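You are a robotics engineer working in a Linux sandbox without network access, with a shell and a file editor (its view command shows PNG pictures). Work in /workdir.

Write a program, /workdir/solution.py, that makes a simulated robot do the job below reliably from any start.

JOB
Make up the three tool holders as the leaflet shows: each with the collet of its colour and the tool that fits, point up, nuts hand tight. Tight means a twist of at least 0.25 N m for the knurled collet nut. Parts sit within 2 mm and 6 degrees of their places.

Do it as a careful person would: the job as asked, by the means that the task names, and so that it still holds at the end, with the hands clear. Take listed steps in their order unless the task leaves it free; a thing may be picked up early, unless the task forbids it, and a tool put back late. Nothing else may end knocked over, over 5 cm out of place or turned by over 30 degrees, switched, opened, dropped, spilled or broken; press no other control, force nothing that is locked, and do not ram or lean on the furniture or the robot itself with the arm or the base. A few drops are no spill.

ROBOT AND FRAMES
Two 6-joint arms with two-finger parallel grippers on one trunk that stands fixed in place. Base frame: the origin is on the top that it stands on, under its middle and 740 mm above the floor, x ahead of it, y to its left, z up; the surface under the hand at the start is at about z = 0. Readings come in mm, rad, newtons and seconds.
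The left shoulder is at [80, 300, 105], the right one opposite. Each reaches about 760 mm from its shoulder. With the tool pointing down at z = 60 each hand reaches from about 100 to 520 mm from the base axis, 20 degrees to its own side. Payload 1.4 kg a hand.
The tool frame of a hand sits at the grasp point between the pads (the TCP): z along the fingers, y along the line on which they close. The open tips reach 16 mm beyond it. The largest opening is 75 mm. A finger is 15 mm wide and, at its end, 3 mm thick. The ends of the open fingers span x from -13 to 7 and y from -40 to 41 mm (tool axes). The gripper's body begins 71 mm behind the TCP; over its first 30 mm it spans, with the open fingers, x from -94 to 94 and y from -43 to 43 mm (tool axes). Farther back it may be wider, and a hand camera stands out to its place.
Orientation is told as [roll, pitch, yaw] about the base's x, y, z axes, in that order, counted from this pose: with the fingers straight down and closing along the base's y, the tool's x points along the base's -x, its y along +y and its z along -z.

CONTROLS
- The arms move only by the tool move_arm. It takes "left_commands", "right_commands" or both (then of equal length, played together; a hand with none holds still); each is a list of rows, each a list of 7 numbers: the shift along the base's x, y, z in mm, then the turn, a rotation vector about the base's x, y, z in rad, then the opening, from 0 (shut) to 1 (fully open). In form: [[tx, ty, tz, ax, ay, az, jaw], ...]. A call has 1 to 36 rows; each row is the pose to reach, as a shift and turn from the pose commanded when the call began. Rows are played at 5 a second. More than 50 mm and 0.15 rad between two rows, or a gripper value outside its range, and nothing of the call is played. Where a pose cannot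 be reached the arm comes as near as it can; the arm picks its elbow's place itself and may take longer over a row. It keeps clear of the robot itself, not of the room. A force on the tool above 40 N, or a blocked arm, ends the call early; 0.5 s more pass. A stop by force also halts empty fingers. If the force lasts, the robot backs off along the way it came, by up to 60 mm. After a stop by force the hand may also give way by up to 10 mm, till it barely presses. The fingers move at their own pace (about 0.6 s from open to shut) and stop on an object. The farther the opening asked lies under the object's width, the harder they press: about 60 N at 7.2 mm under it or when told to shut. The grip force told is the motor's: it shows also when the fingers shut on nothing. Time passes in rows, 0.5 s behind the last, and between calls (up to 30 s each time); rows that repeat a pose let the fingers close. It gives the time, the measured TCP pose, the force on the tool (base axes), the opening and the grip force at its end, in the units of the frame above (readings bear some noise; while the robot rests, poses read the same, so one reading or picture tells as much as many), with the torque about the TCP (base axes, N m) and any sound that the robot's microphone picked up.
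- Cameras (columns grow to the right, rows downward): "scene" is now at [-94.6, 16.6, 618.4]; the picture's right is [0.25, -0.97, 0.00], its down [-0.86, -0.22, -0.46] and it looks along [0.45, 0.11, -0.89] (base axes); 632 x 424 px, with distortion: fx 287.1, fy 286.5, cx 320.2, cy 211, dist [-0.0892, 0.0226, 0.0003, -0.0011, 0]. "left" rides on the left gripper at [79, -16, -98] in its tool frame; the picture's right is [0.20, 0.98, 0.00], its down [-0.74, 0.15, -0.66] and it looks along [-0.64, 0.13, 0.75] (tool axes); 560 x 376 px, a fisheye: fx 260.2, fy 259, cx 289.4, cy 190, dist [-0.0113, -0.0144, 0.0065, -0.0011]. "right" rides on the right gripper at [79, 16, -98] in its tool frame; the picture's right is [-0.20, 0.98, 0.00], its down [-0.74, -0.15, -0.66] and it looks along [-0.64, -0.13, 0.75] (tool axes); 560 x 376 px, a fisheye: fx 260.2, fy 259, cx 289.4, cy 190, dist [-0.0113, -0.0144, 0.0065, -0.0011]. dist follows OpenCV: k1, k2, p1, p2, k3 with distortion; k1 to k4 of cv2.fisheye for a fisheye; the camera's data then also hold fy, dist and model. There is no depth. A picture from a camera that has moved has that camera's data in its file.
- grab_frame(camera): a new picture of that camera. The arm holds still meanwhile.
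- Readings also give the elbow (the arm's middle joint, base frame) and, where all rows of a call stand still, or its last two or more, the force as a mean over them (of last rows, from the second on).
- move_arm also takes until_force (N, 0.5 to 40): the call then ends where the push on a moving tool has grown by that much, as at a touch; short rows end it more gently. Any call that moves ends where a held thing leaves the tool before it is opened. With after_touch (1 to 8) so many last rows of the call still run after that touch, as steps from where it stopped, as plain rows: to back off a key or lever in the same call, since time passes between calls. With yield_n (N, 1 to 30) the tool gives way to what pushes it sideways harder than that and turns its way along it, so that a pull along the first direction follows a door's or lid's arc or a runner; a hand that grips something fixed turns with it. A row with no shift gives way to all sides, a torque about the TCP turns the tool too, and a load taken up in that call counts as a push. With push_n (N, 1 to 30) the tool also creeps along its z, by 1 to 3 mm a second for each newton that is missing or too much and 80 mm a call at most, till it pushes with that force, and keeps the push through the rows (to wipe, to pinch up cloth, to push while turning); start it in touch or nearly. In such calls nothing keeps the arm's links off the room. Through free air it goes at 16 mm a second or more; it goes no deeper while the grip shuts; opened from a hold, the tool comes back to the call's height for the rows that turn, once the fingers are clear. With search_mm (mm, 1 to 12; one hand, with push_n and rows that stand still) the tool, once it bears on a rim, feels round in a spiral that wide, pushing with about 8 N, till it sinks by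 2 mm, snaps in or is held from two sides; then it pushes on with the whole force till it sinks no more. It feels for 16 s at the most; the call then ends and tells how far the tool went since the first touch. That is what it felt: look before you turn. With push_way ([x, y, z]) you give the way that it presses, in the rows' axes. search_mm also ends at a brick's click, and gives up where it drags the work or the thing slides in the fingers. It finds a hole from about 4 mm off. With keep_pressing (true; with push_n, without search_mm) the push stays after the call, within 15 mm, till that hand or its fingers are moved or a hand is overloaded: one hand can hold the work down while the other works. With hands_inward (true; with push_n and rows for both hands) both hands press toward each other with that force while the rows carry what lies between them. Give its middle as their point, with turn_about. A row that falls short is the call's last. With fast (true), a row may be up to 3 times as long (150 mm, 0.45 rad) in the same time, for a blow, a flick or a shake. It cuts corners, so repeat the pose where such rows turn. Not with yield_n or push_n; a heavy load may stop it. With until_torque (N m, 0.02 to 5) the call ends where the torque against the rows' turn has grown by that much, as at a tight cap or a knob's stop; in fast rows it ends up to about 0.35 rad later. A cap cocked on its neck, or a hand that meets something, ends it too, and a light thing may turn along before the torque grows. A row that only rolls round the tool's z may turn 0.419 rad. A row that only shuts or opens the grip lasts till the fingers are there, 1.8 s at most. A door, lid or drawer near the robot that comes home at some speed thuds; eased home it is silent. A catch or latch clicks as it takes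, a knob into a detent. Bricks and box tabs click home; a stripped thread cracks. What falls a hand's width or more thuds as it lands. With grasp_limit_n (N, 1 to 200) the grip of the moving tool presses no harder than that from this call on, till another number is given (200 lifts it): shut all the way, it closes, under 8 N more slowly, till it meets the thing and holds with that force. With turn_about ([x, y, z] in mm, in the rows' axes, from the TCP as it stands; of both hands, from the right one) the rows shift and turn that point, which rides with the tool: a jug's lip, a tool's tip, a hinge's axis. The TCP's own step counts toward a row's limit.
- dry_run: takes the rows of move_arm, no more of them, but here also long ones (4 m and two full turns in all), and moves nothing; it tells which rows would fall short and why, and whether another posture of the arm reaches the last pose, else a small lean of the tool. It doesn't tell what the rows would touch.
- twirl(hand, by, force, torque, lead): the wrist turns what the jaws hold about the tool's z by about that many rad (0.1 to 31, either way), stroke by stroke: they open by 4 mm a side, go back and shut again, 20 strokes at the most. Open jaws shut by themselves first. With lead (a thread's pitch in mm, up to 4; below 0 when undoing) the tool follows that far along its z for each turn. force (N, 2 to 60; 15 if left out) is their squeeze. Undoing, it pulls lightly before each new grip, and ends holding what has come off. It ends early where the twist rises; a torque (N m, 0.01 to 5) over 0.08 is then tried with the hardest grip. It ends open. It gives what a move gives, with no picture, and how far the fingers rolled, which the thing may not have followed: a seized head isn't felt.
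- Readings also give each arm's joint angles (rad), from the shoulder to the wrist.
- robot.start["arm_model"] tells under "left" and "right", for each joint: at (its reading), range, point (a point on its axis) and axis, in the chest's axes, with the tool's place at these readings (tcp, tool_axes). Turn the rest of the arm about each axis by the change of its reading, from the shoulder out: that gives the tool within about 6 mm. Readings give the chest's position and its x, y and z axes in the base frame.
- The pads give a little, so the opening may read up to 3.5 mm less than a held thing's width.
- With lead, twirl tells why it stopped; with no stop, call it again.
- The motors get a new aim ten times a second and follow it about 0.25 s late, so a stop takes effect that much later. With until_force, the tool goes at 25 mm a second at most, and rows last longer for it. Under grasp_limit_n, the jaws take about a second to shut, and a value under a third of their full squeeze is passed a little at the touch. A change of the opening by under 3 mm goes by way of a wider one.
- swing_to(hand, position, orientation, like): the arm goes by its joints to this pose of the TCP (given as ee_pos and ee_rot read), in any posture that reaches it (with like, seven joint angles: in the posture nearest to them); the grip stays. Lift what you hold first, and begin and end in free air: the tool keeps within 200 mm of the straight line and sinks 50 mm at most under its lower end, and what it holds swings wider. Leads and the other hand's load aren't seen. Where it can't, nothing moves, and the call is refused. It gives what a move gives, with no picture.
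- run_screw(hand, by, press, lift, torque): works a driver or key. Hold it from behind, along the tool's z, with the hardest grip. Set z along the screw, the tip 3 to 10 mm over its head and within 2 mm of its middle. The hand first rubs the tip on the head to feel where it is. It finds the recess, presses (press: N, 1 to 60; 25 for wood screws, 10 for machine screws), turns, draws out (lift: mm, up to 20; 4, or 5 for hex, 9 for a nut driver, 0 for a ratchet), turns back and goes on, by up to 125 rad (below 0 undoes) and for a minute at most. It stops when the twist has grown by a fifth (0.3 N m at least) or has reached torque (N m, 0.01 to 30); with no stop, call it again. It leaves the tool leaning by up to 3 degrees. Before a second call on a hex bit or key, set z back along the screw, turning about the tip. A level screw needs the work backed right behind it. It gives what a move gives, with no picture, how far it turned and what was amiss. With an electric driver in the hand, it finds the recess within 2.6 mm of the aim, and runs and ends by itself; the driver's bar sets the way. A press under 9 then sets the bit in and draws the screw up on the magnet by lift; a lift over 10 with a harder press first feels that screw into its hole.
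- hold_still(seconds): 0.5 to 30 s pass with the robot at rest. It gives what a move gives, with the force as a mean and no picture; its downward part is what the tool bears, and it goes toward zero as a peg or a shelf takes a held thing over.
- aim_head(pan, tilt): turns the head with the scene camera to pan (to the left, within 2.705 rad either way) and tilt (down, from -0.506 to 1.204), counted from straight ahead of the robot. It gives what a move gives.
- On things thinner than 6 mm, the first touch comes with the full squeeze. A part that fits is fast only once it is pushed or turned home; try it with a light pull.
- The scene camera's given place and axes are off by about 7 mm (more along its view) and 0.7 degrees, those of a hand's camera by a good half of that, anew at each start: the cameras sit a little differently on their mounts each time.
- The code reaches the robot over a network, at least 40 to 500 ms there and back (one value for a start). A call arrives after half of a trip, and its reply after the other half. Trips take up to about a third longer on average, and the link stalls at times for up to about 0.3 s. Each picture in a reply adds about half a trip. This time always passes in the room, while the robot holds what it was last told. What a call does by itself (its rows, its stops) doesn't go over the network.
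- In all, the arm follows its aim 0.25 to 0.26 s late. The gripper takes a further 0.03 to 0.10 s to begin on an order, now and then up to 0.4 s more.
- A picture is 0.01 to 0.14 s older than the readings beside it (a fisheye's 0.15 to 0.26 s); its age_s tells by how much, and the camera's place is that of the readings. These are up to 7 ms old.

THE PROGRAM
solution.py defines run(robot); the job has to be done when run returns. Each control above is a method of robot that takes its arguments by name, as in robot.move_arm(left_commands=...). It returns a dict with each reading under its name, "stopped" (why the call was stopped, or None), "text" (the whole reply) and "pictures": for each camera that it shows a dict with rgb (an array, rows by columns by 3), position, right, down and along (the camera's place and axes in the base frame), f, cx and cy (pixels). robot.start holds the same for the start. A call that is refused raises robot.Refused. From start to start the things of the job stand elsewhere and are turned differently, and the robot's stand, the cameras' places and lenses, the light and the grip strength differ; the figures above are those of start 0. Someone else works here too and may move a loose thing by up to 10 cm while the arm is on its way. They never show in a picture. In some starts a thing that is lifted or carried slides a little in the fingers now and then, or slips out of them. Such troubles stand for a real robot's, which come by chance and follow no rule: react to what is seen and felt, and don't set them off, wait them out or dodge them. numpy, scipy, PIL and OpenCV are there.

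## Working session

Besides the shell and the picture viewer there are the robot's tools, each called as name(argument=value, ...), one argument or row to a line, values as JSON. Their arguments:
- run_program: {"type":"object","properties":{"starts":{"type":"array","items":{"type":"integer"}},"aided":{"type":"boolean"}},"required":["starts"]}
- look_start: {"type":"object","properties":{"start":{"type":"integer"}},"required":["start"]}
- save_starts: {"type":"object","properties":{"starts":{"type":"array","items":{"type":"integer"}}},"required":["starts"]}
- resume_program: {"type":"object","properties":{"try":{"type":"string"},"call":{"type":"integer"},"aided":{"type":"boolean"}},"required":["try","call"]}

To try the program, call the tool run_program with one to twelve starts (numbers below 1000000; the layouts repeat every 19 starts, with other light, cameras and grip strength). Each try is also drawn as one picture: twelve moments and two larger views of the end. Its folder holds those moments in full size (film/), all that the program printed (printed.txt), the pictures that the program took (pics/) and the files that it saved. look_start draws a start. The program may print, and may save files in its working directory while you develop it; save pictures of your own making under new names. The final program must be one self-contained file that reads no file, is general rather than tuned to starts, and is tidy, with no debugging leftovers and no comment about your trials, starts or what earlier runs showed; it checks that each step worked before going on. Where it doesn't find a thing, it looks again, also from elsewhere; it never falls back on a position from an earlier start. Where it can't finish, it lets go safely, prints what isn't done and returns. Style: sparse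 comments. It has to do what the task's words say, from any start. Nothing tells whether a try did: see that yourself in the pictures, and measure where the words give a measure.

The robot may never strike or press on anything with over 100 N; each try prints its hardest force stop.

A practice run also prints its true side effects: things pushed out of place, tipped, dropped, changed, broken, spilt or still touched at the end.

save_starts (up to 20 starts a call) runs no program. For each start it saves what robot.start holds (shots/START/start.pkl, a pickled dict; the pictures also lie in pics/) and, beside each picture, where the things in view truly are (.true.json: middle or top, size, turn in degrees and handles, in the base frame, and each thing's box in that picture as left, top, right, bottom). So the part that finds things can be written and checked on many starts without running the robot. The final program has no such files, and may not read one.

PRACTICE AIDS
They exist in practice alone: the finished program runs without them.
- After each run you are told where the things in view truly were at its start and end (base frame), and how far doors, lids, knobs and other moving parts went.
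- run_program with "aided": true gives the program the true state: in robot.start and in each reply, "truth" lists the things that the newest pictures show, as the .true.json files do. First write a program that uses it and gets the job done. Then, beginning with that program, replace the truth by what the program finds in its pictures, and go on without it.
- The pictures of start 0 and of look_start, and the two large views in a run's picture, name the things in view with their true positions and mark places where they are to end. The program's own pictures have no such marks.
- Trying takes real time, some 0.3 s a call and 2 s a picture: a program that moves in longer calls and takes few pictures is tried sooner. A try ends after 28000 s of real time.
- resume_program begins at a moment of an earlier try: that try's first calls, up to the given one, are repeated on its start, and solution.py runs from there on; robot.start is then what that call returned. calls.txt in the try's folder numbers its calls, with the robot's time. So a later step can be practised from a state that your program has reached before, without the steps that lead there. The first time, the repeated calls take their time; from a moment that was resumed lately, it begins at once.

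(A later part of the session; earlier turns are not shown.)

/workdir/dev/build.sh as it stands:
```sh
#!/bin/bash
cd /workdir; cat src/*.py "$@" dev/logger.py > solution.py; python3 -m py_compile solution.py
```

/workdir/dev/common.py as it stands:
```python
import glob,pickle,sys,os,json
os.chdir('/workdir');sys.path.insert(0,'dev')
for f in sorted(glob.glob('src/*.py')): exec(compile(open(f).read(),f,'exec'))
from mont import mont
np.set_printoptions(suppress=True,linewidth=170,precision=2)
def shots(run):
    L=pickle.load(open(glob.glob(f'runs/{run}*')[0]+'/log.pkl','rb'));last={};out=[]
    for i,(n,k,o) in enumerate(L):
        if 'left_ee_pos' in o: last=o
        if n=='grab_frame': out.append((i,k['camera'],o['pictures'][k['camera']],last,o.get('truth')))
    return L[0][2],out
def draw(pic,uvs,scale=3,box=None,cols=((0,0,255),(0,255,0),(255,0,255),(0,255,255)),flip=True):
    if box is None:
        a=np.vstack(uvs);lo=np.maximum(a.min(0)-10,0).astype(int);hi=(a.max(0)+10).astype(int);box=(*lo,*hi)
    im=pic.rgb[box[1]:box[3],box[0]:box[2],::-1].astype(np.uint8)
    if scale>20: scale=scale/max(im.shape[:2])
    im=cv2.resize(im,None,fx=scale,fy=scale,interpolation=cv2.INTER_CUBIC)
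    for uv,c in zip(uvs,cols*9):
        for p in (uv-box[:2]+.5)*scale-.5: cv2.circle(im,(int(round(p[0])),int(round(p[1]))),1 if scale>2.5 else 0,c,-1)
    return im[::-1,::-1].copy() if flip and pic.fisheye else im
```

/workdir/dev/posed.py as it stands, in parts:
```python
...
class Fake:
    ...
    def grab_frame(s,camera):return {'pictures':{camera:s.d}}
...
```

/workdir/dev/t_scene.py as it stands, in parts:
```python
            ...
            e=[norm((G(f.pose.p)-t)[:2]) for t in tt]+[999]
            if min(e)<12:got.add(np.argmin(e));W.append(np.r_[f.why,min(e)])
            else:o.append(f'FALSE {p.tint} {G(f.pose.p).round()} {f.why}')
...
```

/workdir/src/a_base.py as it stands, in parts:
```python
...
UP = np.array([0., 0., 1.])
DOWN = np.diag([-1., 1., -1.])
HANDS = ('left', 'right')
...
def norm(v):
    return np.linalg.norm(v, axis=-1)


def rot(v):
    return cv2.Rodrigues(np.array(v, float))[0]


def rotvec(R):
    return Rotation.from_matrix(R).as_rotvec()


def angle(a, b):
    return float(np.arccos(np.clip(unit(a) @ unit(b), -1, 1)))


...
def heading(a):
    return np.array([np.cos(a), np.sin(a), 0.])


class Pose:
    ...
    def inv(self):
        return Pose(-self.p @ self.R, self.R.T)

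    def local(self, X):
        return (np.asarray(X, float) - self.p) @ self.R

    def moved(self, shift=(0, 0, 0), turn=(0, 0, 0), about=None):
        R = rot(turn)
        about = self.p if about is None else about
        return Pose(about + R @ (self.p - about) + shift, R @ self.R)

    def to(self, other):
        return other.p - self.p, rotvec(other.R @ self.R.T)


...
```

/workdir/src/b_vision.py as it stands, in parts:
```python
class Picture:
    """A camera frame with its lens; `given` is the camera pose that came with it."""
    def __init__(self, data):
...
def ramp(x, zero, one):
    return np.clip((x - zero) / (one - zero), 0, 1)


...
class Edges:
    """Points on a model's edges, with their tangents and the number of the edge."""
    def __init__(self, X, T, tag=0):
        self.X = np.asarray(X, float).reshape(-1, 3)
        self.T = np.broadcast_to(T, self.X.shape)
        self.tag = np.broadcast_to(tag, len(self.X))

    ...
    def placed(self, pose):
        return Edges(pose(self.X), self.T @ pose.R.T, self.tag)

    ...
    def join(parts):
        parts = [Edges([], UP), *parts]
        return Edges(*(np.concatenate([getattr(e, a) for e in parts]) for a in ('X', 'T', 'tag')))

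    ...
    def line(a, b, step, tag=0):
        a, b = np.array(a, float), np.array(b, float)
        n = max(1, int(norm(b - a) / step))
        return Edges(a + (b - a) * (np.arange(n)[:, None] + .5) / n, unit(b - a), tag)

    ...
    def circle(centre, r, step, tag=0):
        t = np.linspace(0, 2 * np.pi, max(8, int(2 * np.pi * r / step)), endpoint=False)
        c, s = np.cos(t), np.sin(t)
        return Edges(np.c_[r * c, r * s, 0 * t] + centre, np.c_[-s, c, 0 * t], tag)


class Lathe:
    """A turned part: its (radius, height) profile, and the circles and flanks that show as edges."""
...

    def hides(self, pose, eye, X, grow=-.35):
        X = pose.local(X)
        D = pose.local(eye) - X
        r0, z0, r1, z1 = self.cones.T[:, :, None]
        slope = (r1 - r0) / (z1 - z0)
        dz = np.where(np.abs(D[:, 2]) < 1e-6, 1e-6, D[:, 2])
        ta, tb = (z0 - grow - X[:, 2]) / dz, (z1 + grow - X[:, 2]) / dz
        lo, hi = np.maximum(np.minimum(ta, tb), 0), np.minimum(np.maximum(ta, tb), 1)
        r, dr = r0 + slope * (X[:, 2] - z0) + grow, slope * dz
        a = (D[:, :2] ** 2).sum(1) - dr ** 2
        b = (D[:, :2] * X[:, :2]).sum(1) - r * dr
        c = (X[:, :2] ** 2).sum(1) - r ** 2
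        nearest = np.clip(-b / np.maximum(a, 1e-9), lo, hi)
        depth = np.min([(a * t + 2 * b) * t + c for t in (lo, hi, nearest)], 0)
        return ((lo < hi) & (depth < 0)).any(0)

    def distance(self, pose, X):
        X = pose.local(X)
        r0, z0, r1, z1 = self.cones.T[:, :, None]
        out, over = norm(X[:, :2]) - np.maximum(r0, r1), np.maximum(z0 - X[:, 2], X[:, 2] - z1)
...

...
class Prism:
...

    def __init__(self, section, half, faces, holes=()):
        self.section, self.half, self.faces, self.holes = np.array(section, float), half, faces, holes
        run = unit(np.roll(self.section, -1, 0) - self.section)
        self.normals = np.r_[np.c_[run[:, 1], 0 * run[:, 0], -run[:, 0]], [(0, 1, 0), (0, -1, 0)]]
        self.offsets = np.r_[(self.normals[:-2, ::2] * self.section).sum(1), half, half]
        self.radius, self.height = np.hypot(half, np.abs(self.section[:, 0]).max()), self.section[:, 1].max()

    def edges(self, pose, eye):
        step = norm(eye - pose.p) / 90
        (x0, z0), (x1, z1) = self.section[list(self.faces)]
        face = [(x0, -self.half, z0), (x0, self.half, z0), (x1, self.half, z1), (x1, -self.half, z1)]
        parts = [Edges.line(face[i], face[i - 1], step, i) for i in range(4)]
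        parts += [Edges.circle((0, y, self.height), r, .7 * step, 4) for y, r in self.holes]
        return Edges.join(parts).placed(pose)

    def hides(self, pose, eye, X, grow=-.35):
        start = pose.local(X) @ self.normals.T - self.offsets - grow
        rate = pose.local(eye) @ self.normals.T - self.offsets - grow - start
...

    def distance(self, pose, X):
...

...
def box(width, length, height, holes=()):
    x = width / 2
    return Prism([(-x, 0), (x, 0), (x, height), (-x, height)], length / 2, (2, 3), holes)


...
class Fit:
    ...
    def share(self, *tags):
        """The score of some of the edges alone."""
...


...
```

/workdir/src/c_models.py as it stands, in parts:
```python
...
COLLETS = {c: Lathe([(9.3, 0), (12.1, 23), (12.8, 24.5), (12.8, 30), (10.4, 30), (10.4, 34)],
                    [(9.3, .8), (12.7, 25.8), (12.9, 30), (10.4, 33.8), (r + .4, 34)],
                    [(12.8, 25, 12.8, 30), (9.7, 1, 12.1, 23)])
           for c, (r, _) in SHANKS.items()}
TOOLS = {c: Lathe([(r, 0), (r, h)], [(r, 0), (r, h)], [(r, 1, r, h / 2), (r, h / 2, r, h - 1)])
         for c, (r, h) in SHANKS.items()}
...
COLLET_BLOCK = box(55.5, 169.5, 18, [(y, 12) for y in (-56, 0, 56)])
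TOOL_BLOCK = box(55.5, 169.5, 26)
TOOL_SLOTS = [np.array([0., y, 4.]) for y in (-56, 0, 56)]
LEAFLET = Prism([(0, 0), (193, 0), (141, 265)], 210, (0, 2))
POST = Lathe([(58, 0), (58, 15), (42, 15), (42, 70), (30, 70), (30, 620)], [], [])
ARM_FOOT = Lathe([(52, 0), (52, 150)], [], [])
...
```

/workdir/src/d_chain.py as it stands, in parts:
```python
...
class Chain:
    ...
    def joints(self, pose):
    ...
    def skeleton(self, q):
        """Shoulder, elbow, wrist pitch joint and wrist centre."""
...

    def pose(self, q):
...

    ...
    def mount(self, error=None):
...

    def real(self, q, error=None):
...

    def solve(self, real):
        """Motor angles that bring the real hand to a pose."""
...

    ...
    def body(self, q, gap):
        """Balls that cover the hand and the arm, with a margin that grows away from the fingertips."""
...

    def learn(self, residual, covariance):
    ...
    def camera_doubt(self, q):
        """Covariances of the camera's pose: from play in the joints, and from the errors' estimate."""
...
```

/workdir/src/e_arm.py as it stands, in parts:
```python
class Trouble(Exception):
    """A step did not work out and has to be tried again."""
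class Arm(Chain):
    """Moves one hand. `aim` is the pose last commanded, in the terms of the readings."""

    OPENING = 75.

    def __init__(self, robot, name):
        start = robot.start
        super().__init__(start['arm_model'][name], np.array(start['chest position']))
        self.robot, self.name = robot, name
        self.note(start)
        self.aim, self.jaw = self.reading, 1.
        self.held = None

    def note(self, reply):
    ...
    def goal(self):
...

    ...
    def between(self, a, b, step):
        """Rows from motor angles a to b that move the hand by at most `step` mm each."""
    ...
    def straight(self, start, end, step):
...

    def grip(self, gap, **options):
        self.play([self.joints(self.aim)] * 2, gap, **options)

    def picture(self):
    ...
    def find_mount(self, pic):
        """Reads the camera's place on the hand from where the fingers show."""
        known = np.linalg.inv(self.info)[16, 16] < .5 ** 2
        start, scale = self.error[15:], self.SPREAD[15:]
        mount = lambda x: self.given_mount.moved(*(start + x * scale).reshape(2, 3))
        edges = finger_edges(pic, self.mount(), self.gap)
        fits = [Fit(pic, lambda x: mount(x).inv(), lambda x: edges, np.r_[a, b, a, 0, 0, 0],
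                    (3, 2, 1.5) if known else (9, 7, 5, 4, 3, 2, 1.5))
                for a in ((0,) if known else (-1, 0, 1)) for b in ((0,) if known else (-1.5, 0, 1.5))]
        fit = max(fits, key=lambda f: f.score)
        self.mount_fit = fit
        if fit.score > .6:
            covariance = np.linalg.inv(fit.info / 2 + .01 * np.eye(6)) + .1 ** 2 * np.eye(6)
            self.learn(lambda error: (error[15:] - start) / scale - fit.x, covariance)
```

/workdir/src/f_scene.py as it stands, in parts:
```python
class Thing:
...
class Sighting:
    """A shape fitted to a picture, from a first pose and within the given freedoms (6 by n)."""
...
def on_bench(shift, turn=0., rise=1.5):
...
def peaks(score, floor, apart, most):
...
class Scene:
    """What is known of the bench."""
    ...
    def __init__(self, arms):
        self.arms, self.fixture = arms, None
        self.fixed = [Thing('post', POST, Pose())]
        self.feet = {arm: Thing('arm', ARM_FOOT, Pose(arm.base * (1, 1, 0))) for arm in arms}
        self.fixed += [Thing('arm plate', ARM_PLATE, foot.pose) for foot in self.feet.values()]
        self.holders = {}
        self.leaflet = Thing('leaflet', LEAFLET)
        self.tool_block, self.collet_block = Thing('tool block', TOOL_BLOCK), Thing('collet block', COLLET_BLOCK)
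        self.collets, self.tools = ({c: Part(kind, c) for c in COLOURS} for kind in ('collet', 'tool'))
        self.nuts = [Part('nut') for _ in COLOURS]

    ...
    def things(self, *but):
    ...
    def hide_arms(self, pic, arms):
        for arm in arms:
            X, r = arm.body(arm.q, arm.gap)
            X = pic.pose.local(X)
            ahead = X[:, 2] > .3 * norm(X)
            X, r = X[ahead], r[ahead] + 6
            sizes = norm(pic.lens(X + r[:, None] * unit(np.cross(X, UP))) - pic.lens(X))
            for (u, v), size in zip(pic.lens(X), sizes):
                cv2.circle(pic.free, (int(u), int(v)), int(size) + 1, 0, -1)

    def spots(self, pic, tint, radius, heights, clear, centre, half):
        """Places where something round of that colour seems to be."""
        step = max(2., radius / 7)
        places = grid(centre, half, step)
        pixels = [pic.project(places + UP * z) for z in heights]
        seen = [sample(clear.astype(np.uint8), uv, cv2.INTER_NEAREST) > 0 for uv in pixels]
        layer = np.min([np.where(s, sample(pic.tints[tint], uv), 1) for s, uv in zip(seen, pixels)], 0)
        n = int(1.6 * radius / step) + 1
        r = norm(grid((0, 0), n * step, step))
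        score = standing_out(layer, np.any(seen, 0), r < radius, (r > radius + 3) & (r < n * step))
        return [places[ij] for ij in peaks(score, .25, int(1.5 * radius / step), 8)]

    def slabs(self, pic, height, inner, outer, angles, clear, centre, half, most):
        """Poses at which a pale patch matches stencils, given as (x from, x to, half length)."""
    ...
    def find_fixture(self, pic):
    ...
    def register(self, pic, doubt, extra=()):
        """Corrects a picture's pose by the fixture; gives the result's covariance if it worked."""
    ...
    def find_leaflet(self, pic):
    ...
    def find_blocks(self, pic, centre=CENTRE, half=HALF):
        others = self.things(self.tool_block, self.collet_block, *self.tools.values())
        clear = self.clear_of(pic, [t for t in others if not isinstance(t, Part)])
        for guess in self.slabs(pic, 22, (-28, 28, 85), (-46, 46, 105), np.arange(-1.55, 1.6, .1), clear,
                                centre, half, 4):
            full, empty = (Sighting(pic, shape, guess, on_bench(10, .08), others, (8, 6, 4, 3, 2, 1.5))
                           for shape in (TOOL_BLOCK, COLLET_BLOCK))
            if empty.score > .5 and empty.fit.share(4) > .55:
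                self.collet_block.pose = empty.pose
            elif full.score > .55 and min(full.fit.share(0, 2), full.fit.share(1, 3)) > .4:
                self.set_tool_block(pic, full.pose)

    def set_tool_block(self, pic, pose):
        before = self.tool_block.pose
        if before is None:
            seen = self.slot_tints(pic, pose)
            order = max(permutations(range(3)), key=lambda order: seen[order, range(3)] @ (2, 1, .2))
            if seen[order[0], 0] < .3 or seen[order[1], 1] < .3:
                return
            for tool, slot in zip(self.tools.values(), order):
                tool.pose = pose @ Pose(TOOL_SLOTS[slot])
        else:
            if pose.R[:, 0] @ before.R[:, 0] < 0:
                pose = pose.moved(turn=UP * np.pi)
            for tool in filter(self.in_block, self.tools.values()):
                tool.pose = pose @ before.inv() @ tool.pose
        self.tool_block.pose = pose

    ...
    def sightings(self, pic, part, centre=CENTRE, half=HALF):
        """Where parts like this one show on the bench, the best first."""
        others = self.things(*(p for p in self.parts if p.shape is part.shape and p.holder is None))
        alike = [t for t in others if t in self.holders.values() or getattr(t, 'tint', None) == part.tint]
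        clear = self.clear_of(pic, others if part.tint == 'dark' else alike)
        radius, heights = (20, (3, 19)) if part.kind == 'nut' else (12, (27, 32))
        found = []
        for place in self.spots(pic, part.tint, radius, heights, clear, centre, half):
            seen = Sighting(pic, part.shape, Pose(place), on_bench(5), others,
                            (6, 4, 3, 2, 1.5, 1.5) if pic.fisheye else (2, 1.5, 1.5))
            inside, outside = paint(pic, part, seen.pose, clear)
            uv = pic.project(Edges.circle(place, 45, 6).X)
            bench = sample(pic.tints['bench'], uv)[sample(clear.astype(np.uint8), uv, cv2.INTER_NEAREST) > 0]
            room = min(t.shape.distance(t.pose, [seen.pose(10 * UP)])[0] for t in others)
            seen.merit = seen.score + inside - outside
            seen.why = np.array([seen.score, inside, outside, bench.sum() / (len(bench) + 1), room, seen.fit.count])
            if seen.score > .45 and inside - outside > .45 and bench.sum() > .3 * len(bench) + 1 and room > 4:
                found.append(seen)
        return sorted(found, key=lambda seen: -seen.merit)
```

View /workdir/v/a.png

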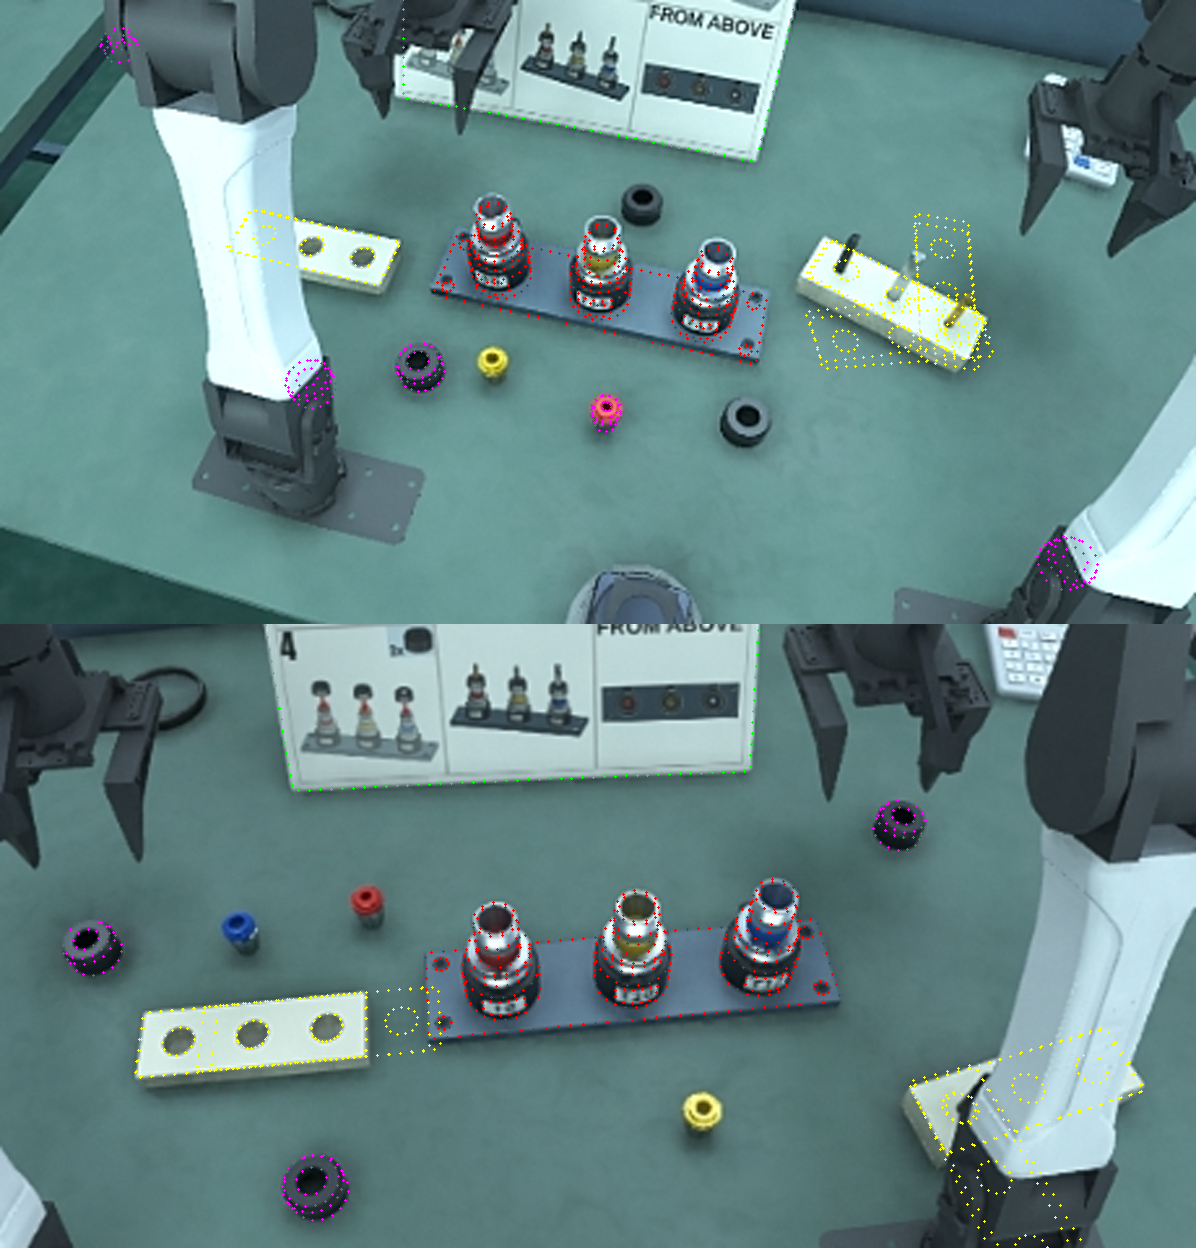

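```bash
cd /workdir && cat > dev/sub.py <<'E'
import sys
def sub(f,a,b):
    f='/workdir/src/'+f if '/' not in f else f
    s=open(f).read()
    assert s.count(a)==1,(f,s.count(a),a[:70])
    open(f,'w').write(s.replace(a,b))
def cut(f,a,z,b):
    "replace from the start of a up to (not including) z; z=None: to the end"
    f='/workdir/src/'+f if '/' not in f else f
    s=open(f).read()
    assert s.count(a)==1,(f,s.count(a),a[:70])
    i=s.index(a);j=len(s) if z is None else s.index(z,i+1)
    open(f,'w').write(s[:i]+b+s[j:])
E
cat > /tmp/e.py <<'E'
exec(open('/workdir/dev/sub.py').read())
sub('c_models.py',"POST = Lathe([(58, 0), (58, 15), (42, 15), (42, 70), (30, 70), (30, 620)], [], [])",
"POST_FOOT = Lathe([(58, 0), (58, 15), (44, 15), (44, 50)], [], [])\nPOST = Lathe([(34, 0), (34, 330)], [], [])")
sub('f_scene.py',"[Thing('post', POST, Pose())]","[Thing('post', POST_FOOT, Pose()), Thing('post', POST, Pose(R=rot((0, -.44, 0))))]")
cut('b_vision.py',"    def __init__(self, section, half, faces, holes=()):","        run = unit",
"""    def __init__(self, section, half, holes=()):
        self.section, self.half, self.holes = np.array(section, float), half, holes
""")
cut('b_vision.py',"        step = norm(eye - pose.p) / 90","    def hides(self, pose, eye, X, grow=-.35):\n        start",
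"""        step = norm(eye - pose.p) / 90
        ends = [[(x, y, z) for x, z in self.section] for y in (-self.half, self.half)]
        parts = [Edges.line(a, b, step, 0) for a, b in zip(*ends)]
        parts += [Edges.line(end[i], end[i - 1], step, 1) for end in ends for i in range(len(end))]
        parts += [Edges.circle((0, y, self.height), r, .7 * step, 2) for y, r in self.holes]
        edges = Edges.join(parts).placed(pose)
        return edges[~self.hides(pose, eye, edges.X)]

""")
sub('b_vision.py',"length / 2, (2, 3), holes)","length / 2, holes)")
sub('c_models.py',", 210, (0, 2))",", 210)")
cut('f_scene.py',"        for guess in self.slabs(pic, 22,","    def set_tool_block",
"""        guesses = self.slabs(pic, 18, (-28, 28, 85), (-48, 48, 107), np.arange(-1.55, 1.6, .1), clear, centre, half, 4)
        fits = [Sighting(pic, shape, guess, on_bench(10, .08), others, (8, 6, 4, 3, 2, 1.5))
                for guess in guesses for shape in (TOOL_BLOCK, COLLET_BLOCK)]
        full, empty = (sorted((f for f in some if min(f.fit.share(0), f.fit.share(1)) > .45 and f.fit.count > 30),
                              key=lambda f: -f.fit.count) for some in (fits[::2], fits[1::2]))
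        empty = [f for f in empty if f.fit.share(2) > .6]
        if empty:
            self.collet_block.pose = empty[0].pose
        full = [f for f in full if not empty or norm(f.pose.p - empty[0].pose.p) > 70]
        if full:
            self.set_tool_block(pic, full[0].pose)

""")
sub('f_scene.py',"peaks(score, .25, int(1.5 * radius / step), 8)","peaks(score, .25, int(1.5 * radius / step), 10)")
sub('/workdir/dev/t_scene.py',"if min(e)<12:","if min(e)<20:")
E
python3 /tmp/e.py; python3 dev/t_scene.py
```

```text
0 fix [ 9. -4.] ryb 17 11 11 11 miss blue [209. 451.] (hidden) 2.0
1 fix [-4.  4.] ryb 3 - 0 - FALSE dark [ 474. -736.   -0.] [  0.45   0.79   0.31   0.37 368.6    6.79] 2.1
2 fix [-2.  0.] ryb 15 - - - 2.0
3 fix [3. 4.] ryb 2 - 0 - FALSE dark [ 529. -530.    0.] [  0.58   0.88   0.14   0.82 280.66  13.96] 1.8
4 fix [-8.  1.] ryb 21 - - - 1.8
5 fix [0. 4.] ryb 2 - 1 - 1.8
6 fix [1. 8.] ryb 2 1 0 1 1.6
7 fix [ 5. -1.] ryb 4 - 0 - 2.0
8 fix [-4.  6.] ryb 3 - 0 - 2.7
9 fix [13. -4.] ryb 1 - 0 - 2.3
10 fix [ 2. -2.] ryb 2 - 0 - 1.8
11 fix [  6. -11.] ryb 6 - 1 - 1.8
12 fix [0. 0.] ryb 0 0 - 0 miss dark [425. 585.] (hidden) 2.1
13 fix [6. 8.] ryb 5 - 1 - 1.9
14 fix [0. 6.] ryb 5 - 3 - 1.8
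15 fix [ -3. -14.] ryb 14 - 3 - miss dark [ 401. -435.] (hidden) 1.9
16 fix [27. -3.] ryb 9 - 1 - 2.0
17 fix [-5. -8.] ryb 19 - 7 - 2.7
18 fix [-3.  0.] ryb 3 - 0 - 2.2
[[  0.57   0.58   0.     0.63  12.38  11.17   0.1 ]
 [  0.65   0.75   0.     0.81  38.94  25.17   0.28]
 [  0.77   0.84   0.     0.97  71.57  35.09   1.38]
 [  0.88   0.94   0.     0.98 145.93  49.23  11.11]
 [  0.91   0.96   0.01   0.98 211.27  51.29  14.71]]
```

```bash
cd /workdir && cat > src/g_plan.py <<'E'
def stance(arm, yaw, radius, height, pitch=0.):
    place = arm.base * (1, 1, 0) + radius * heading(yaw) + height * UP
    return arm.solve(Pose(place, rot(yaw * UP) @ rot((0, -pitch, 0)) @ DOWN))


def hold_of(part, tilt):
    """Pose of a part in the tool frame, when the fingers meet its axis at an angle."""
    R = DOWN @ rot((0, tilt, 0))
    pad = np.array([-3., 0, 4] if part.kind == 'nut' else [-1., 0, 8])
    lowest = (([(7.2, 0, 16), (-4.7, 0, 16)] - pad) @ R[:, 2]).min()
    tips = dict(nut=3.5, collet=18.5, tool=part.shape.height - 22)[part.kind]
    return Pose(pad - (tips - lowest) * R[:, 2], R)


def hand_at(place, spin, hold):
    return place @ Pose(R=rot(spin * UP)) @ hold.inv()


class Room:
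    """The free space of one arm."""

    def __init__(self, scene, arm, gap, skip=(), load=None):
        self.arm, self.gap = arm, gap
        self.things = scene.things(scene.feet[arm], arm.held, *skip)
        self.centres = np.array([t.pose(UP * t.shape.height / 2) for t in self.things])
        self.sizes = np.array([np.hypot(t.shape.radius, t.shape.height / 2) for t in self.things])
        other, = (a for a in scene.arms if a is not arm)
        self.other = other.body(other.q, other.gap)
        self.load = np.zeros((0, 4))
        if load is not None:
            shape, hold = load
            heights = np.linspace(min(shape.radius, 11), shape.height - min(shape.radius, 11), 6)
            self.load = np.c_[hold(heights[:, None] * UP), np.full(6, 1.1 * shape.radius)]

    def at(self, q):
        """Least distance to anything; the fingertips may come nearer than the rest."""
        X, r = self.arm.body(q, self.gap)
        hand = r < 50
        shoulder, elbow = self.arm.skeleton(q)[:2]
        own = np.r_[np.linspace(shoulder, elbow, 6)[:4], [self.arm.base * (1, 1, .4)]]
        least = (norm(X[hand, None] - own) - r[hand, None]).min() - 56
        r = r + np.clip(.4 * (r - 6), 0, 5)
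        least = min(least, 4 * (X[:, 2] - r).min())
        X, r = np.r_[X, self.arm.real(q)(self.load[:, :3])], np.r_[r, self.load[:, 3]]
        least = min(least, (norm(X[:, None] - self.other[0]) - r[:, None] - self.other[1]).min() - 10, 60)
        bounds = (norm(X[:, None] - self.centres) - r[:, None]).min(0) - self.sizes
        for i in np.argsort(bounds):
            if bounds[i] < least:
                thing = self.things[i]
                least = min(least, (thing.shape.distance(thing.pose, X) - r).min())
        return least

    def cost(self, poses):
        """How awkward it is to take these poses one after another; infinite if the arm can't."""
        qs = []
        for pose in poses:
            qs.append(self.arm.solve(pose))
            if self.arm.slack(qs[-1]) < .04 or abs(qs[-1][4]) > 1.2:
                return np.inf
        room = min(map(self.at, qs))
        if room < 1:
            return np.inf
        slack, side, roll = min(map(self.arm.slack, qs)), *np.abs(qs).max(0)[4:]
        return 3 * ramp(room, 20, 0) ** 2 + 1.5 * ramp(slack, .2, .04) ** 2 + .5 * side ** 2 + .1 * roll ** 2

    def route(self, start, end, margin=25):
        """Motor angles to pass on a free way between two postures."""
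        scale = np.array([400, 400, 350, 220, 170, 90])
        ends = [(q, self.at(q) - 2) for q in (start, end)]

        def free(a, b):
            steps = np.linspace(a, b, int(norm((b - a) * scale) / 18) + 2)
            return all(self.at(q) > min(margin, *(room + .12 * norm((q - e) * scale) for e, room in ends))
                       for q in [*steps[::-4], *steps])

        if free(start, end):
            return [end]
        chance, high = np.random.default_rng(0), stance(self.arm, 0, 250, 260, .75)
        trees = [[start]], [[end]]
        for i in range(600):
            mine, theirs = trees[i % 2], trees[1 - i % 2]
            path = mine[0 if i < 8 else chance.integers(len(mine))]
            q = path[-1] + (high - path[-1]) * (0, 1, 1, 1, 1, 1) * ((i // 2 + 1) / 4 if i < 8 else chance.random())
            q = q + chance.normal(size=6) * (.3, .25, .3, .3, .2, .6) * (i >= 8) * chance.random()
            if self.arm.slack(q) > .02 and free(path[-1], q):
                mine.append(path + [q])
                for back in sorted(theirs, key=lambda back: norm((back[-1] - q) * scale))[:3]:
                    if free(q, back[-1]):
                        whole = mine[-1] + back[::-1]
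                        return (whole[::-1] if i % 2 else whole)[1:]
        raise Trouble('there is no free way for the arm')


E
cat > /tmp/e.py <<'E'
exec(open('/workdir/dev/sub.py').read())
sub('f_scene.py',"X, r = X[ahead], r[ahead] + 6","X, r = X[ahead], r[ahead] + np.where((r[ahead] < 50) & (arm.views == 0), 22, 6)")
sub('e_arm.py',"        self.held = None\n","        self.held, self.hold, self.views = None, None, 0\n")
sub('e_arm.py',"    OPENING = 75.\n","    OPENING = 75.\n    FRICTION = np.array([.008, .007, -.012, .008, .006, .006])\n")
sub('e_arm.py',"    def grip(self","""    def go(self, pose, step=20, gap=None, **options):
        path = self.straight(self.goal, pose, step)
        return self.play(path + path[-1:], gap, **options)

    def quiver(self, path, first, last):
        \"\"\"The same rows with a small to and fro, so that friction doesn't hold the joints back.\"\"\"
        sizes = np.linspace(first, last, len(path))
        return [q + self.FRICTION * size * (-1) ** i for i, (q, size) in enumerate(zip(path, sizes))]

    def settle(self, pose, step=15):
        path = self.straight(self.goal, pose, step)
        return self.play(path + self.quiver(path[-1:] * 14, 2.3, .6) + path[-1:])

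    def grip(self""")
sub('e_arm.py',"        self.mount_fit = fit\n","")
sub('f_scene.py',"        return sorted(found, key=lambda seen: -seen.merit)\n","""        return sorted(found, key=lambda seen: -seen.merit)

    def notice(self, pic, centre=CENTRE, half=HALF):
        \"\"\"Updates the places of the loose parts from a picture.\"\"\"
        for group in [*([c] for c in self.collets.values()), self.nuts]:
            loose = [p for p in group if p.holder is None and all(p is not arm.held for arm in self.arms)]
            found = self.sightings(pic, loose[0], centre, half) if loose else []
            for part in list(loose):
                near = [s for s in found if part.pose is not None and norm(s.pose.p - part.pose.p) < 30]
                if near:
                    part.pose = near[0].pose
                    found, loose = [s for s in found if s not in near], [p for p in loose if p is not part]
            for part, seen in zip([p for p in loose if p.pose is None], found):
                part.pose = seen.pose
""")
E
python3 /tmp/e.py
cat > dev/logger.py <<'E'
import pickle as _pk, traceback as _tb, time as _tm, builtins as _bi, io as _io, base64 as _b64
_out=[]
def print(*a): _out.append('[%d] '%(len(LOG.log)-1)+' '.join(('%.2f'%v if isinstance(v,(float,np.floating)) else str(v)) for v in a))
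def _named():
    N={k:v for k,v in globals().items() if isinstance(v,(Lathe,Prism)) or (isinstance(v,type) and v.__module__==Pose.__module__)}
    N.update({'C'+k:v for k,v in COLLETS.items()});N.update({'T'+k:v for k,v in TOOLS.items()});N['robot']=globals().get('LOG');return N
def _dumps(o):
    I={id(v):k for k,v in _named().items()};b=_io.BytesIO()
    class P(_pk.Pickler):
        def persistent_id(s,o):return I.get(id(o))
    P(b).dump(o);return b.getvalue()
def _loads(b):
    N=_named()
    class U(_pk.Unpickler):
        def persistent_load(s,k):return N[k]
    return U(_io.BytesIO(b)).load()
class _Log:
    def __init__(s,r): s._r=r;s.start=r.start;s.Refused=r.Refused;s.log=[('start',None,r.start)];s.truth=r.start.get('truth');s.T={};s.extra=[];s.states={};s.job=None
    def __getattr__(s,n):
        f=getattr(s._r,n)
        def g(**k):
            if s.job is not None:s.states[len(s.log)-1]=_dumps(s.job)
            t=_tm.time()
            try:o=f(**k)
            except s.Refused as e:
                s.log.append((n,k,{'text':'REFUSED '+str(e)}));print('REFUSED',e);raise
            s.log.append((n,k,o));s.T.setdefault(n,[]).append(_tm.time()-t)
            if n=='grab_frame' and o.get('truth'):s.truth=o['truth']
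            if n!='grab_frame' and s.note():print('  >',s.note())
            return o
        return g
    def note(s):
        return ' | '.join(l for l in s.log[-1][2]['text'].split('\n') if l.strip() and not l.startswith(('left_','right_','chest','head','t:')) and 'joints allow' not in l)
    def true(s,name,near=None):
        if isinstance(name,Part):
            near=name.middle if name.pose is not None else np.zeros(3)
            name='nut' if name.kind=='nut' else name.colour+'-r' if name.kind=='collet' else dict(red='thin',yellow='drill',blue='thick')[name.colour]
        c=[t for t in s.truth or () if name in t['name']]
        if not c:return None
        t=min(c,key=lambda t:norm(np.array(t['centre'])-near));return [int(v) for v in t['centre']],t['tilt'],t['yaw'],t['foot_top_z']
_run=run
_init=Job.__init__
def _init2(s,r):_init(s,r);LOG.job=s
Job.__init__=_init2
def run(robot):
    global LOG
    LOG=r=_Log(robot);np.set_printoptions(suppress=True,linewidth=170,precision=2);t=_tm.time()
    try:
        if '_STATE' in globals():
            job=_loads(_b64.b64decode(_STATE));r.job=job
            for a in job.arms:a.note(robot.start)
            resumed(job)
        else:_run(r)
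    except Exception:print(_tb.format_exc());_bi.print('CRASH')
    finally:
        print('wall',_tm.time()-t,'cpu',_tm.process_time(),{k:(len(v),round(sum(v))) for k,v in r.T.items()})
        _pk.dump(r.log,open('log.pkl','wb'));open('log.txt','w').write('\n'.join(_out)+'\n');_pk.dump((r.extra,r.states),open('extra.pkl','wb'))
E
cat > dev/state.py <<'E'
# state.py run call  -> /tmp/state.py to be added to a build
import sys,glob,pickle,base64
ex,st=pickle.load(open(glob.glob(f'/workdir/runs/{sys.argv[1]}*')[0]+'/extra.pkl','rb'))
open('/tmp/state.py','w').write('_STATE=%r\n'%base64.b64encode(st[int(sys.argv[2])]))
E
cat > dev/ex4.py <<'E'
SPINS=np.radians(np.arange(-180,180,15))
def deg(v):return np.degrees(v)
class Job:
    def __init__(self,robot):
        self.robot=robot;self.arms=[Arm(robot,h) for h in HANDS];self.scene=Scene(self.arms)
    def look(self,arm):
        S=self.scene;pic=arm.picture();S.hide_arms(pic,[a for a in self.arms if a is not arm])
        if arm.held:arm.held.pose=arm.tool@arm.hold
        play,doubt=arm.camera_doubt(arm.q);g=pic.pose
        cov=S.register(pic,play+doubt)
        if cov is not None:
            q=arm.q;arm.learn(lambda e:np.r_[pic.pose.to(arm.real(q,e)@arm.mount(e))],play+cov);arm.views+=1
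        d=g.to(pic.pose);print('look',arm.name,pic.fit.score,int(pic.fit.count),d[0],deg(d[1]))
        return pic
    def travel(self,arm,q,gap=None,margin=25):
        room=Room(self.scene,arm,max(gap or 0,arm.gap),load=(arm.held.shape,arm.hold) if arm.held else None)
        a=arm.joints(arm.aim);path=[]
        for b in room.route(a,q,margin):path+=arm.between(a,b,35);a=b
        return arm.play(path+[q],gap)
    def park(self,arm):
        q=stance(arm,1.5*np.sign(arm.base[1]),230,230,.55)
        if norm(q-arm.q)>.1:self.travel(arm,q)
    def calibrate(self,arm):
        S=self.scene;room=Room(S,arm,75)
        H=np.array([h.pose.p for h in S.holders.values()]);near=H[norm(H-arm.base).argmin()];c=(near+H[1])/2+50*UP
        yaw=np.arctan2(*(c-arm.base)[1::-1])
        for roll in(0,.8,-.8):
            best=None
            for dy in np.arange(-.6,.61,.2):
                for r in(190,250,310,370):
                    for z,p in((150,0),(170,.15),(190,.3)):
                        q=stance(arm,yaw+dy,r,z,p)+(0,0,0,0,0,roll)
                        if arm.slack(q)<.03:continue
                        v=(arm.real(q)@Pose((79,0,-98),rot((0,-.5,0)))).local(c)
                        cost=angle(v,UP)+norm(v)/500
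                        if (best is None or cost<best[0]) and room.at(q)>(45 if arm.views==0 else 25):best=cost,q
            self.travel(arm,best[1],75,40);pic=self.look(arm);print('cal',best[0],arm.tool.p)
    def survey(self):
        S=self.scene;pic=Picture(self.robot.start['pictures']['scene']);S.hide_arms(pic,self.arms)
        S.find_fixture(pic);S.register(pic,np.diag([3,3,10,.008,.008,.008])**2);S.find_leaflet(pic);S.find_blocks(pic);S.notice(pic)
        for arm in self.arms:
            self.travel(arm,stance(arm,0,220,170,.1),75)
        for arm in self.arms:
            self.calibrate(arm)
            if arm.name=='right':
                for yaw in(-.1,-.9):
                    self.travel(arm,stance(arm,yaw,190,160,0));pic=self.look(arm);S.find_blocks(pic,pic.pose.p,350)
                    print('block',S.tool_block.pose and S.tool_block.pose.p,LOG.true('tool block',0))
            self.park(arm)
        self.robot.aim_head(pan=0,tilt=1.0);self.robot.grab_frame(camera='scene')
        print('fixture',S.fixture.p,[(p.name,p.pose.p.round()) for p in S.parts if p.pose is not None])
    def choose(self,part,seat,rise):
        S=self.scene;best=None;gap=2*part.shape.radius+20
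        for arm in self.arms:
            pick=Room(S,arm,gap,[part]);put=Room(S,arm,gap-10,[part,*[t for t in S.things() if norm((t.pose.p-seat.p)[:2])<5]])
            for tilt in(0,.2,.35,.5,.65,.8):
                hold=hold_of(part,tilt)
                b=min((put.cost([g.moved(UP*rise),g]),s) for s in SPINS for g in [hand_at(seat,s,hold)])
                if b[0]==np.inf:continue
                a=min((pick.cost([g.moved(UP*40),g,g.moved(-45*g.z)]),s) for s in SPINS for g in [hand_at(Pose(part.pose.p),s,hold)])
                c=a[0]+b[0]+2*(tilt-.15)**2
                if best is None or c<best[0]:best=c,arm,hold,a[1],b[1],tilt
        print('plan',part.name,best[0],best[1].name,best[3:]);return best[1:5]
    def pick(self,arm,part,hold,spin):
        S=self.scene;gap=2*part.shape.radius+20
        for a in self.arms:
            if a is not arm:self.park(a)
        g=hand_at(Pose(part.pose.p),spin,hold);self.travel(arm,arm.solve(g.moved(-45*g.z)),gap)
        for back in(45,0):
            pic=self.look(arm)
            if part.kind=='tool':
                if back:S.find_blocks(pic,S.tool_block.pose.p,150)
            elif back:S.notice(pic,part.pose.p,130)
            f=Sighting(pic,part.shape,Pose(part.pose.p*(1,1,0)+UP*4*(part.kind=='tool')),on_bench(3,0,1),S.things(part));part.pose=f.pose
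            print('seen',part.middle,f.score,LOG.true(part))
            g=hand_at(Pose(part.pose.p+(arm.tool@arm.mount()).p-pic.pose.p),spin,hold)
            print('off',arm.tool.to(g)[0])
            if norm(arm.tool.to(g)[0])>1:arm.settle(g)
        arm.grip(0);print('gap',arm.gap,arm.reply[arm.name+'_gripper_force'],arm.force,arm.tool.to(g)[0])
        arm.held,arm.hold=part,arm.tool.inv()@g@hold
        self.inhand(arm)
        arm.play(arm.quiver(arm.straight(g,g.moved(UP*40),4),1,1));print('lifted',arm.gap,arm.force)
        self.inhand(arm,False)
    def inhand(self,arm,take=True):
        S=self.scene;pic=self.look(arm);part=arm.held;tool=pic.pose@arm.mount().inv()
        B=np.kron(np.eye(2),(tool@arm.hold).R)
        for k,sp in enumerate(([3,1,3,.02,.05,0],[3,1,.3,.01,.005,0])):
            f=Sighting(pic,part.shape,tool@arm.hold,B@np.diag(sp),S.things(part),pivot=tool.p);h=tool.inv()@f.pose;d=arm.hold.inv()@h
            print('  hand',d.p,deg(rotvec(d.R)),f.score,f.pose(UP*part.shape.height/2),LOG.true(part) if k else '')
        if take:arm.hold=h
        part.pose=tool@arm.hold
        return tool
    def hover(self,arm,seat,spin,z):
        g=hand_at(Pose(seat.p*(1,1,0)+UP*z),spin,arm.hold)
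        self.travel(arm,arm.solve(g.moved(UP*10)));arm.settle(g)
        for i in range(3):
            tool=self.inhand(arm);g=hand_at(Pose(seat.p*(1,1,0)+UP*z),spin,arm.hold);d=tool.to(g);print('hover off',(seat.p-arm.held.pose.p)[:2],d[0],deg(d[1]))
            g=arm.tool.moved(*d)
            if norm((seat.p-arm.held.pose.p)[:2])<.4:break
            arm.settle(g)
        return g
    def sink(self,arm,g,depths):
        a=g
        for d in depths:
            b=g.moved(-UP*d);p=arm.straight(a,b,1.5);arm.play(arm.quiver(p+p[-1:]*2,1.2,1.2)+p[-1:]);a=b
            lag=(arm.tool@arm.hold).p-(b@arm.hold).p
            print('sink',d,'z',(arm.tool@arm.hold).p[2],'lag',lag,arm.force,arm.gap);self.inhand(arm,False)
            if lag[2]>3:return False
        return True
    def release(self,arm,up=30):
        part=arm.held;arm.go(arm.tool);arm.grip(2*part.shape.radius+12);arm.held=None;self.look(arm);print('released',LOG.true(part))
        arm.go(arm.goal.moved(UP*up),10);self.look(arm);print('left',LOG.true(part))
def run(robot):
    J=Job(robot);J.survey();S=J.scene
    for c in('blue','yellow'):
        H=S.holders[c].pose
        part=S.collets[c];seat=Pose(H.p+77*UP);arm,hold,s0,s1=J.choose(part,seat,45);J.pick(arm,part,hold,s0)
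        g=J.hover(arm,seat,s1,106);J.sink(arm,g,(12,22));J.release(arm);part.holder=c;part.pose=seat
    for c in('blue',):
        H=S.holders[c].pose
        part=S.tools[c];seat=Pose(H.p+75*UP);arm,hold,s0,s1=J.choose(part,seat,55);J.pick(arm,part,hold,s0)
        g=J.hover(arm,seat,s1,116);J.sink(arm,g,(4,10,18,28,38,44,50,56))
E
dev/build.sh dev/ex4.py; grep -h "" runs/006_start8/calls.txt | head -5
```

```text
1 1.8 s move_arm
2 3.9 s move_arm
3 4.8 s move_arm
4 5.8 s move_arm
5 6.7 s move_arm
```

run_program(
  starts=[8],
  aided=true,
)

```text
start 8: the program ran to its end; ended at 130 s after 74 calls; force stops 0; side effects: none; picture: runs/007_start8/film.png
truly, at the start (base frame, mm): red-ringed collet middle [394.0, 102.0, 17.0], turned -128.0 degrees; yellow-ringed collet middle [182.0, -132.0, 17.0], turned 129.0 degrees; spotting drill middle [164.0, -319.0, 41.0], turned -78.0 degrees; blue-ringed collet middle [379.0, 204.0, 17.0], turned -121.0 degrees; knurled collet nut middle [386.0, 330.0, 11.0], turned 38.0 degrees; knurled collet nut middle [162.0, 141.0, 11.0], turned 52.0 degrees; knurled collet nut middle [444.0, -359.0, 11.0], turned 10.0 degrees; collet block middle [285.0, 190.0, 9.0], turned -90.0 degrees; tool block middle [175.0, -374.0, 13.0], turned -78.0 degrees; magnifying glass middle [670.0, 360.0, 9.0], turned -70.0 degrees; leaflet middle [633.0, -38.0, 133.0], turned -93.0 degrees; calculator middle [670.0, -580.0, 10.0], turned -102.0 degrees
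truly, at the end (base frame, mm): red-ringed collet middle [394.0, 102.0, 17.0], turned -128.0 degrees; thin end mill middle [187.0, -429.0, 37.0], turned -78.0 degrees; yellow-ringed collet middle [310.0, -100.0, 94.0], turned 144.0 degrees; spotting drill middle [164.0, -319.0, 41.0], turned -78.0 degrees; blue-ringed collet middle [310.0, -200.0, 94.0], turned -165.0 degrees; thick end mill middle [175.0, -374.0, 46.0], turned -78.0 degrees; knurled collet nut middle [386.0, 330.0, 11.0], turned 38.0 degrees; knurled collet nut middle [162.0, 141.0, 11.0], turned 52.0 degrees; knurled collet nut middle [444.0, -359.0, 11.0], turned 10.0 degrees; tool block middle [175.0, -374.0, 13.0], turned -78.0 degrees; collet block middle [285.0, 190.0, 9.0], turned -90.0 degrees; leaflet middle [633.0, -38.0, 133.0], turned -93.0 degrees
CRASH
```

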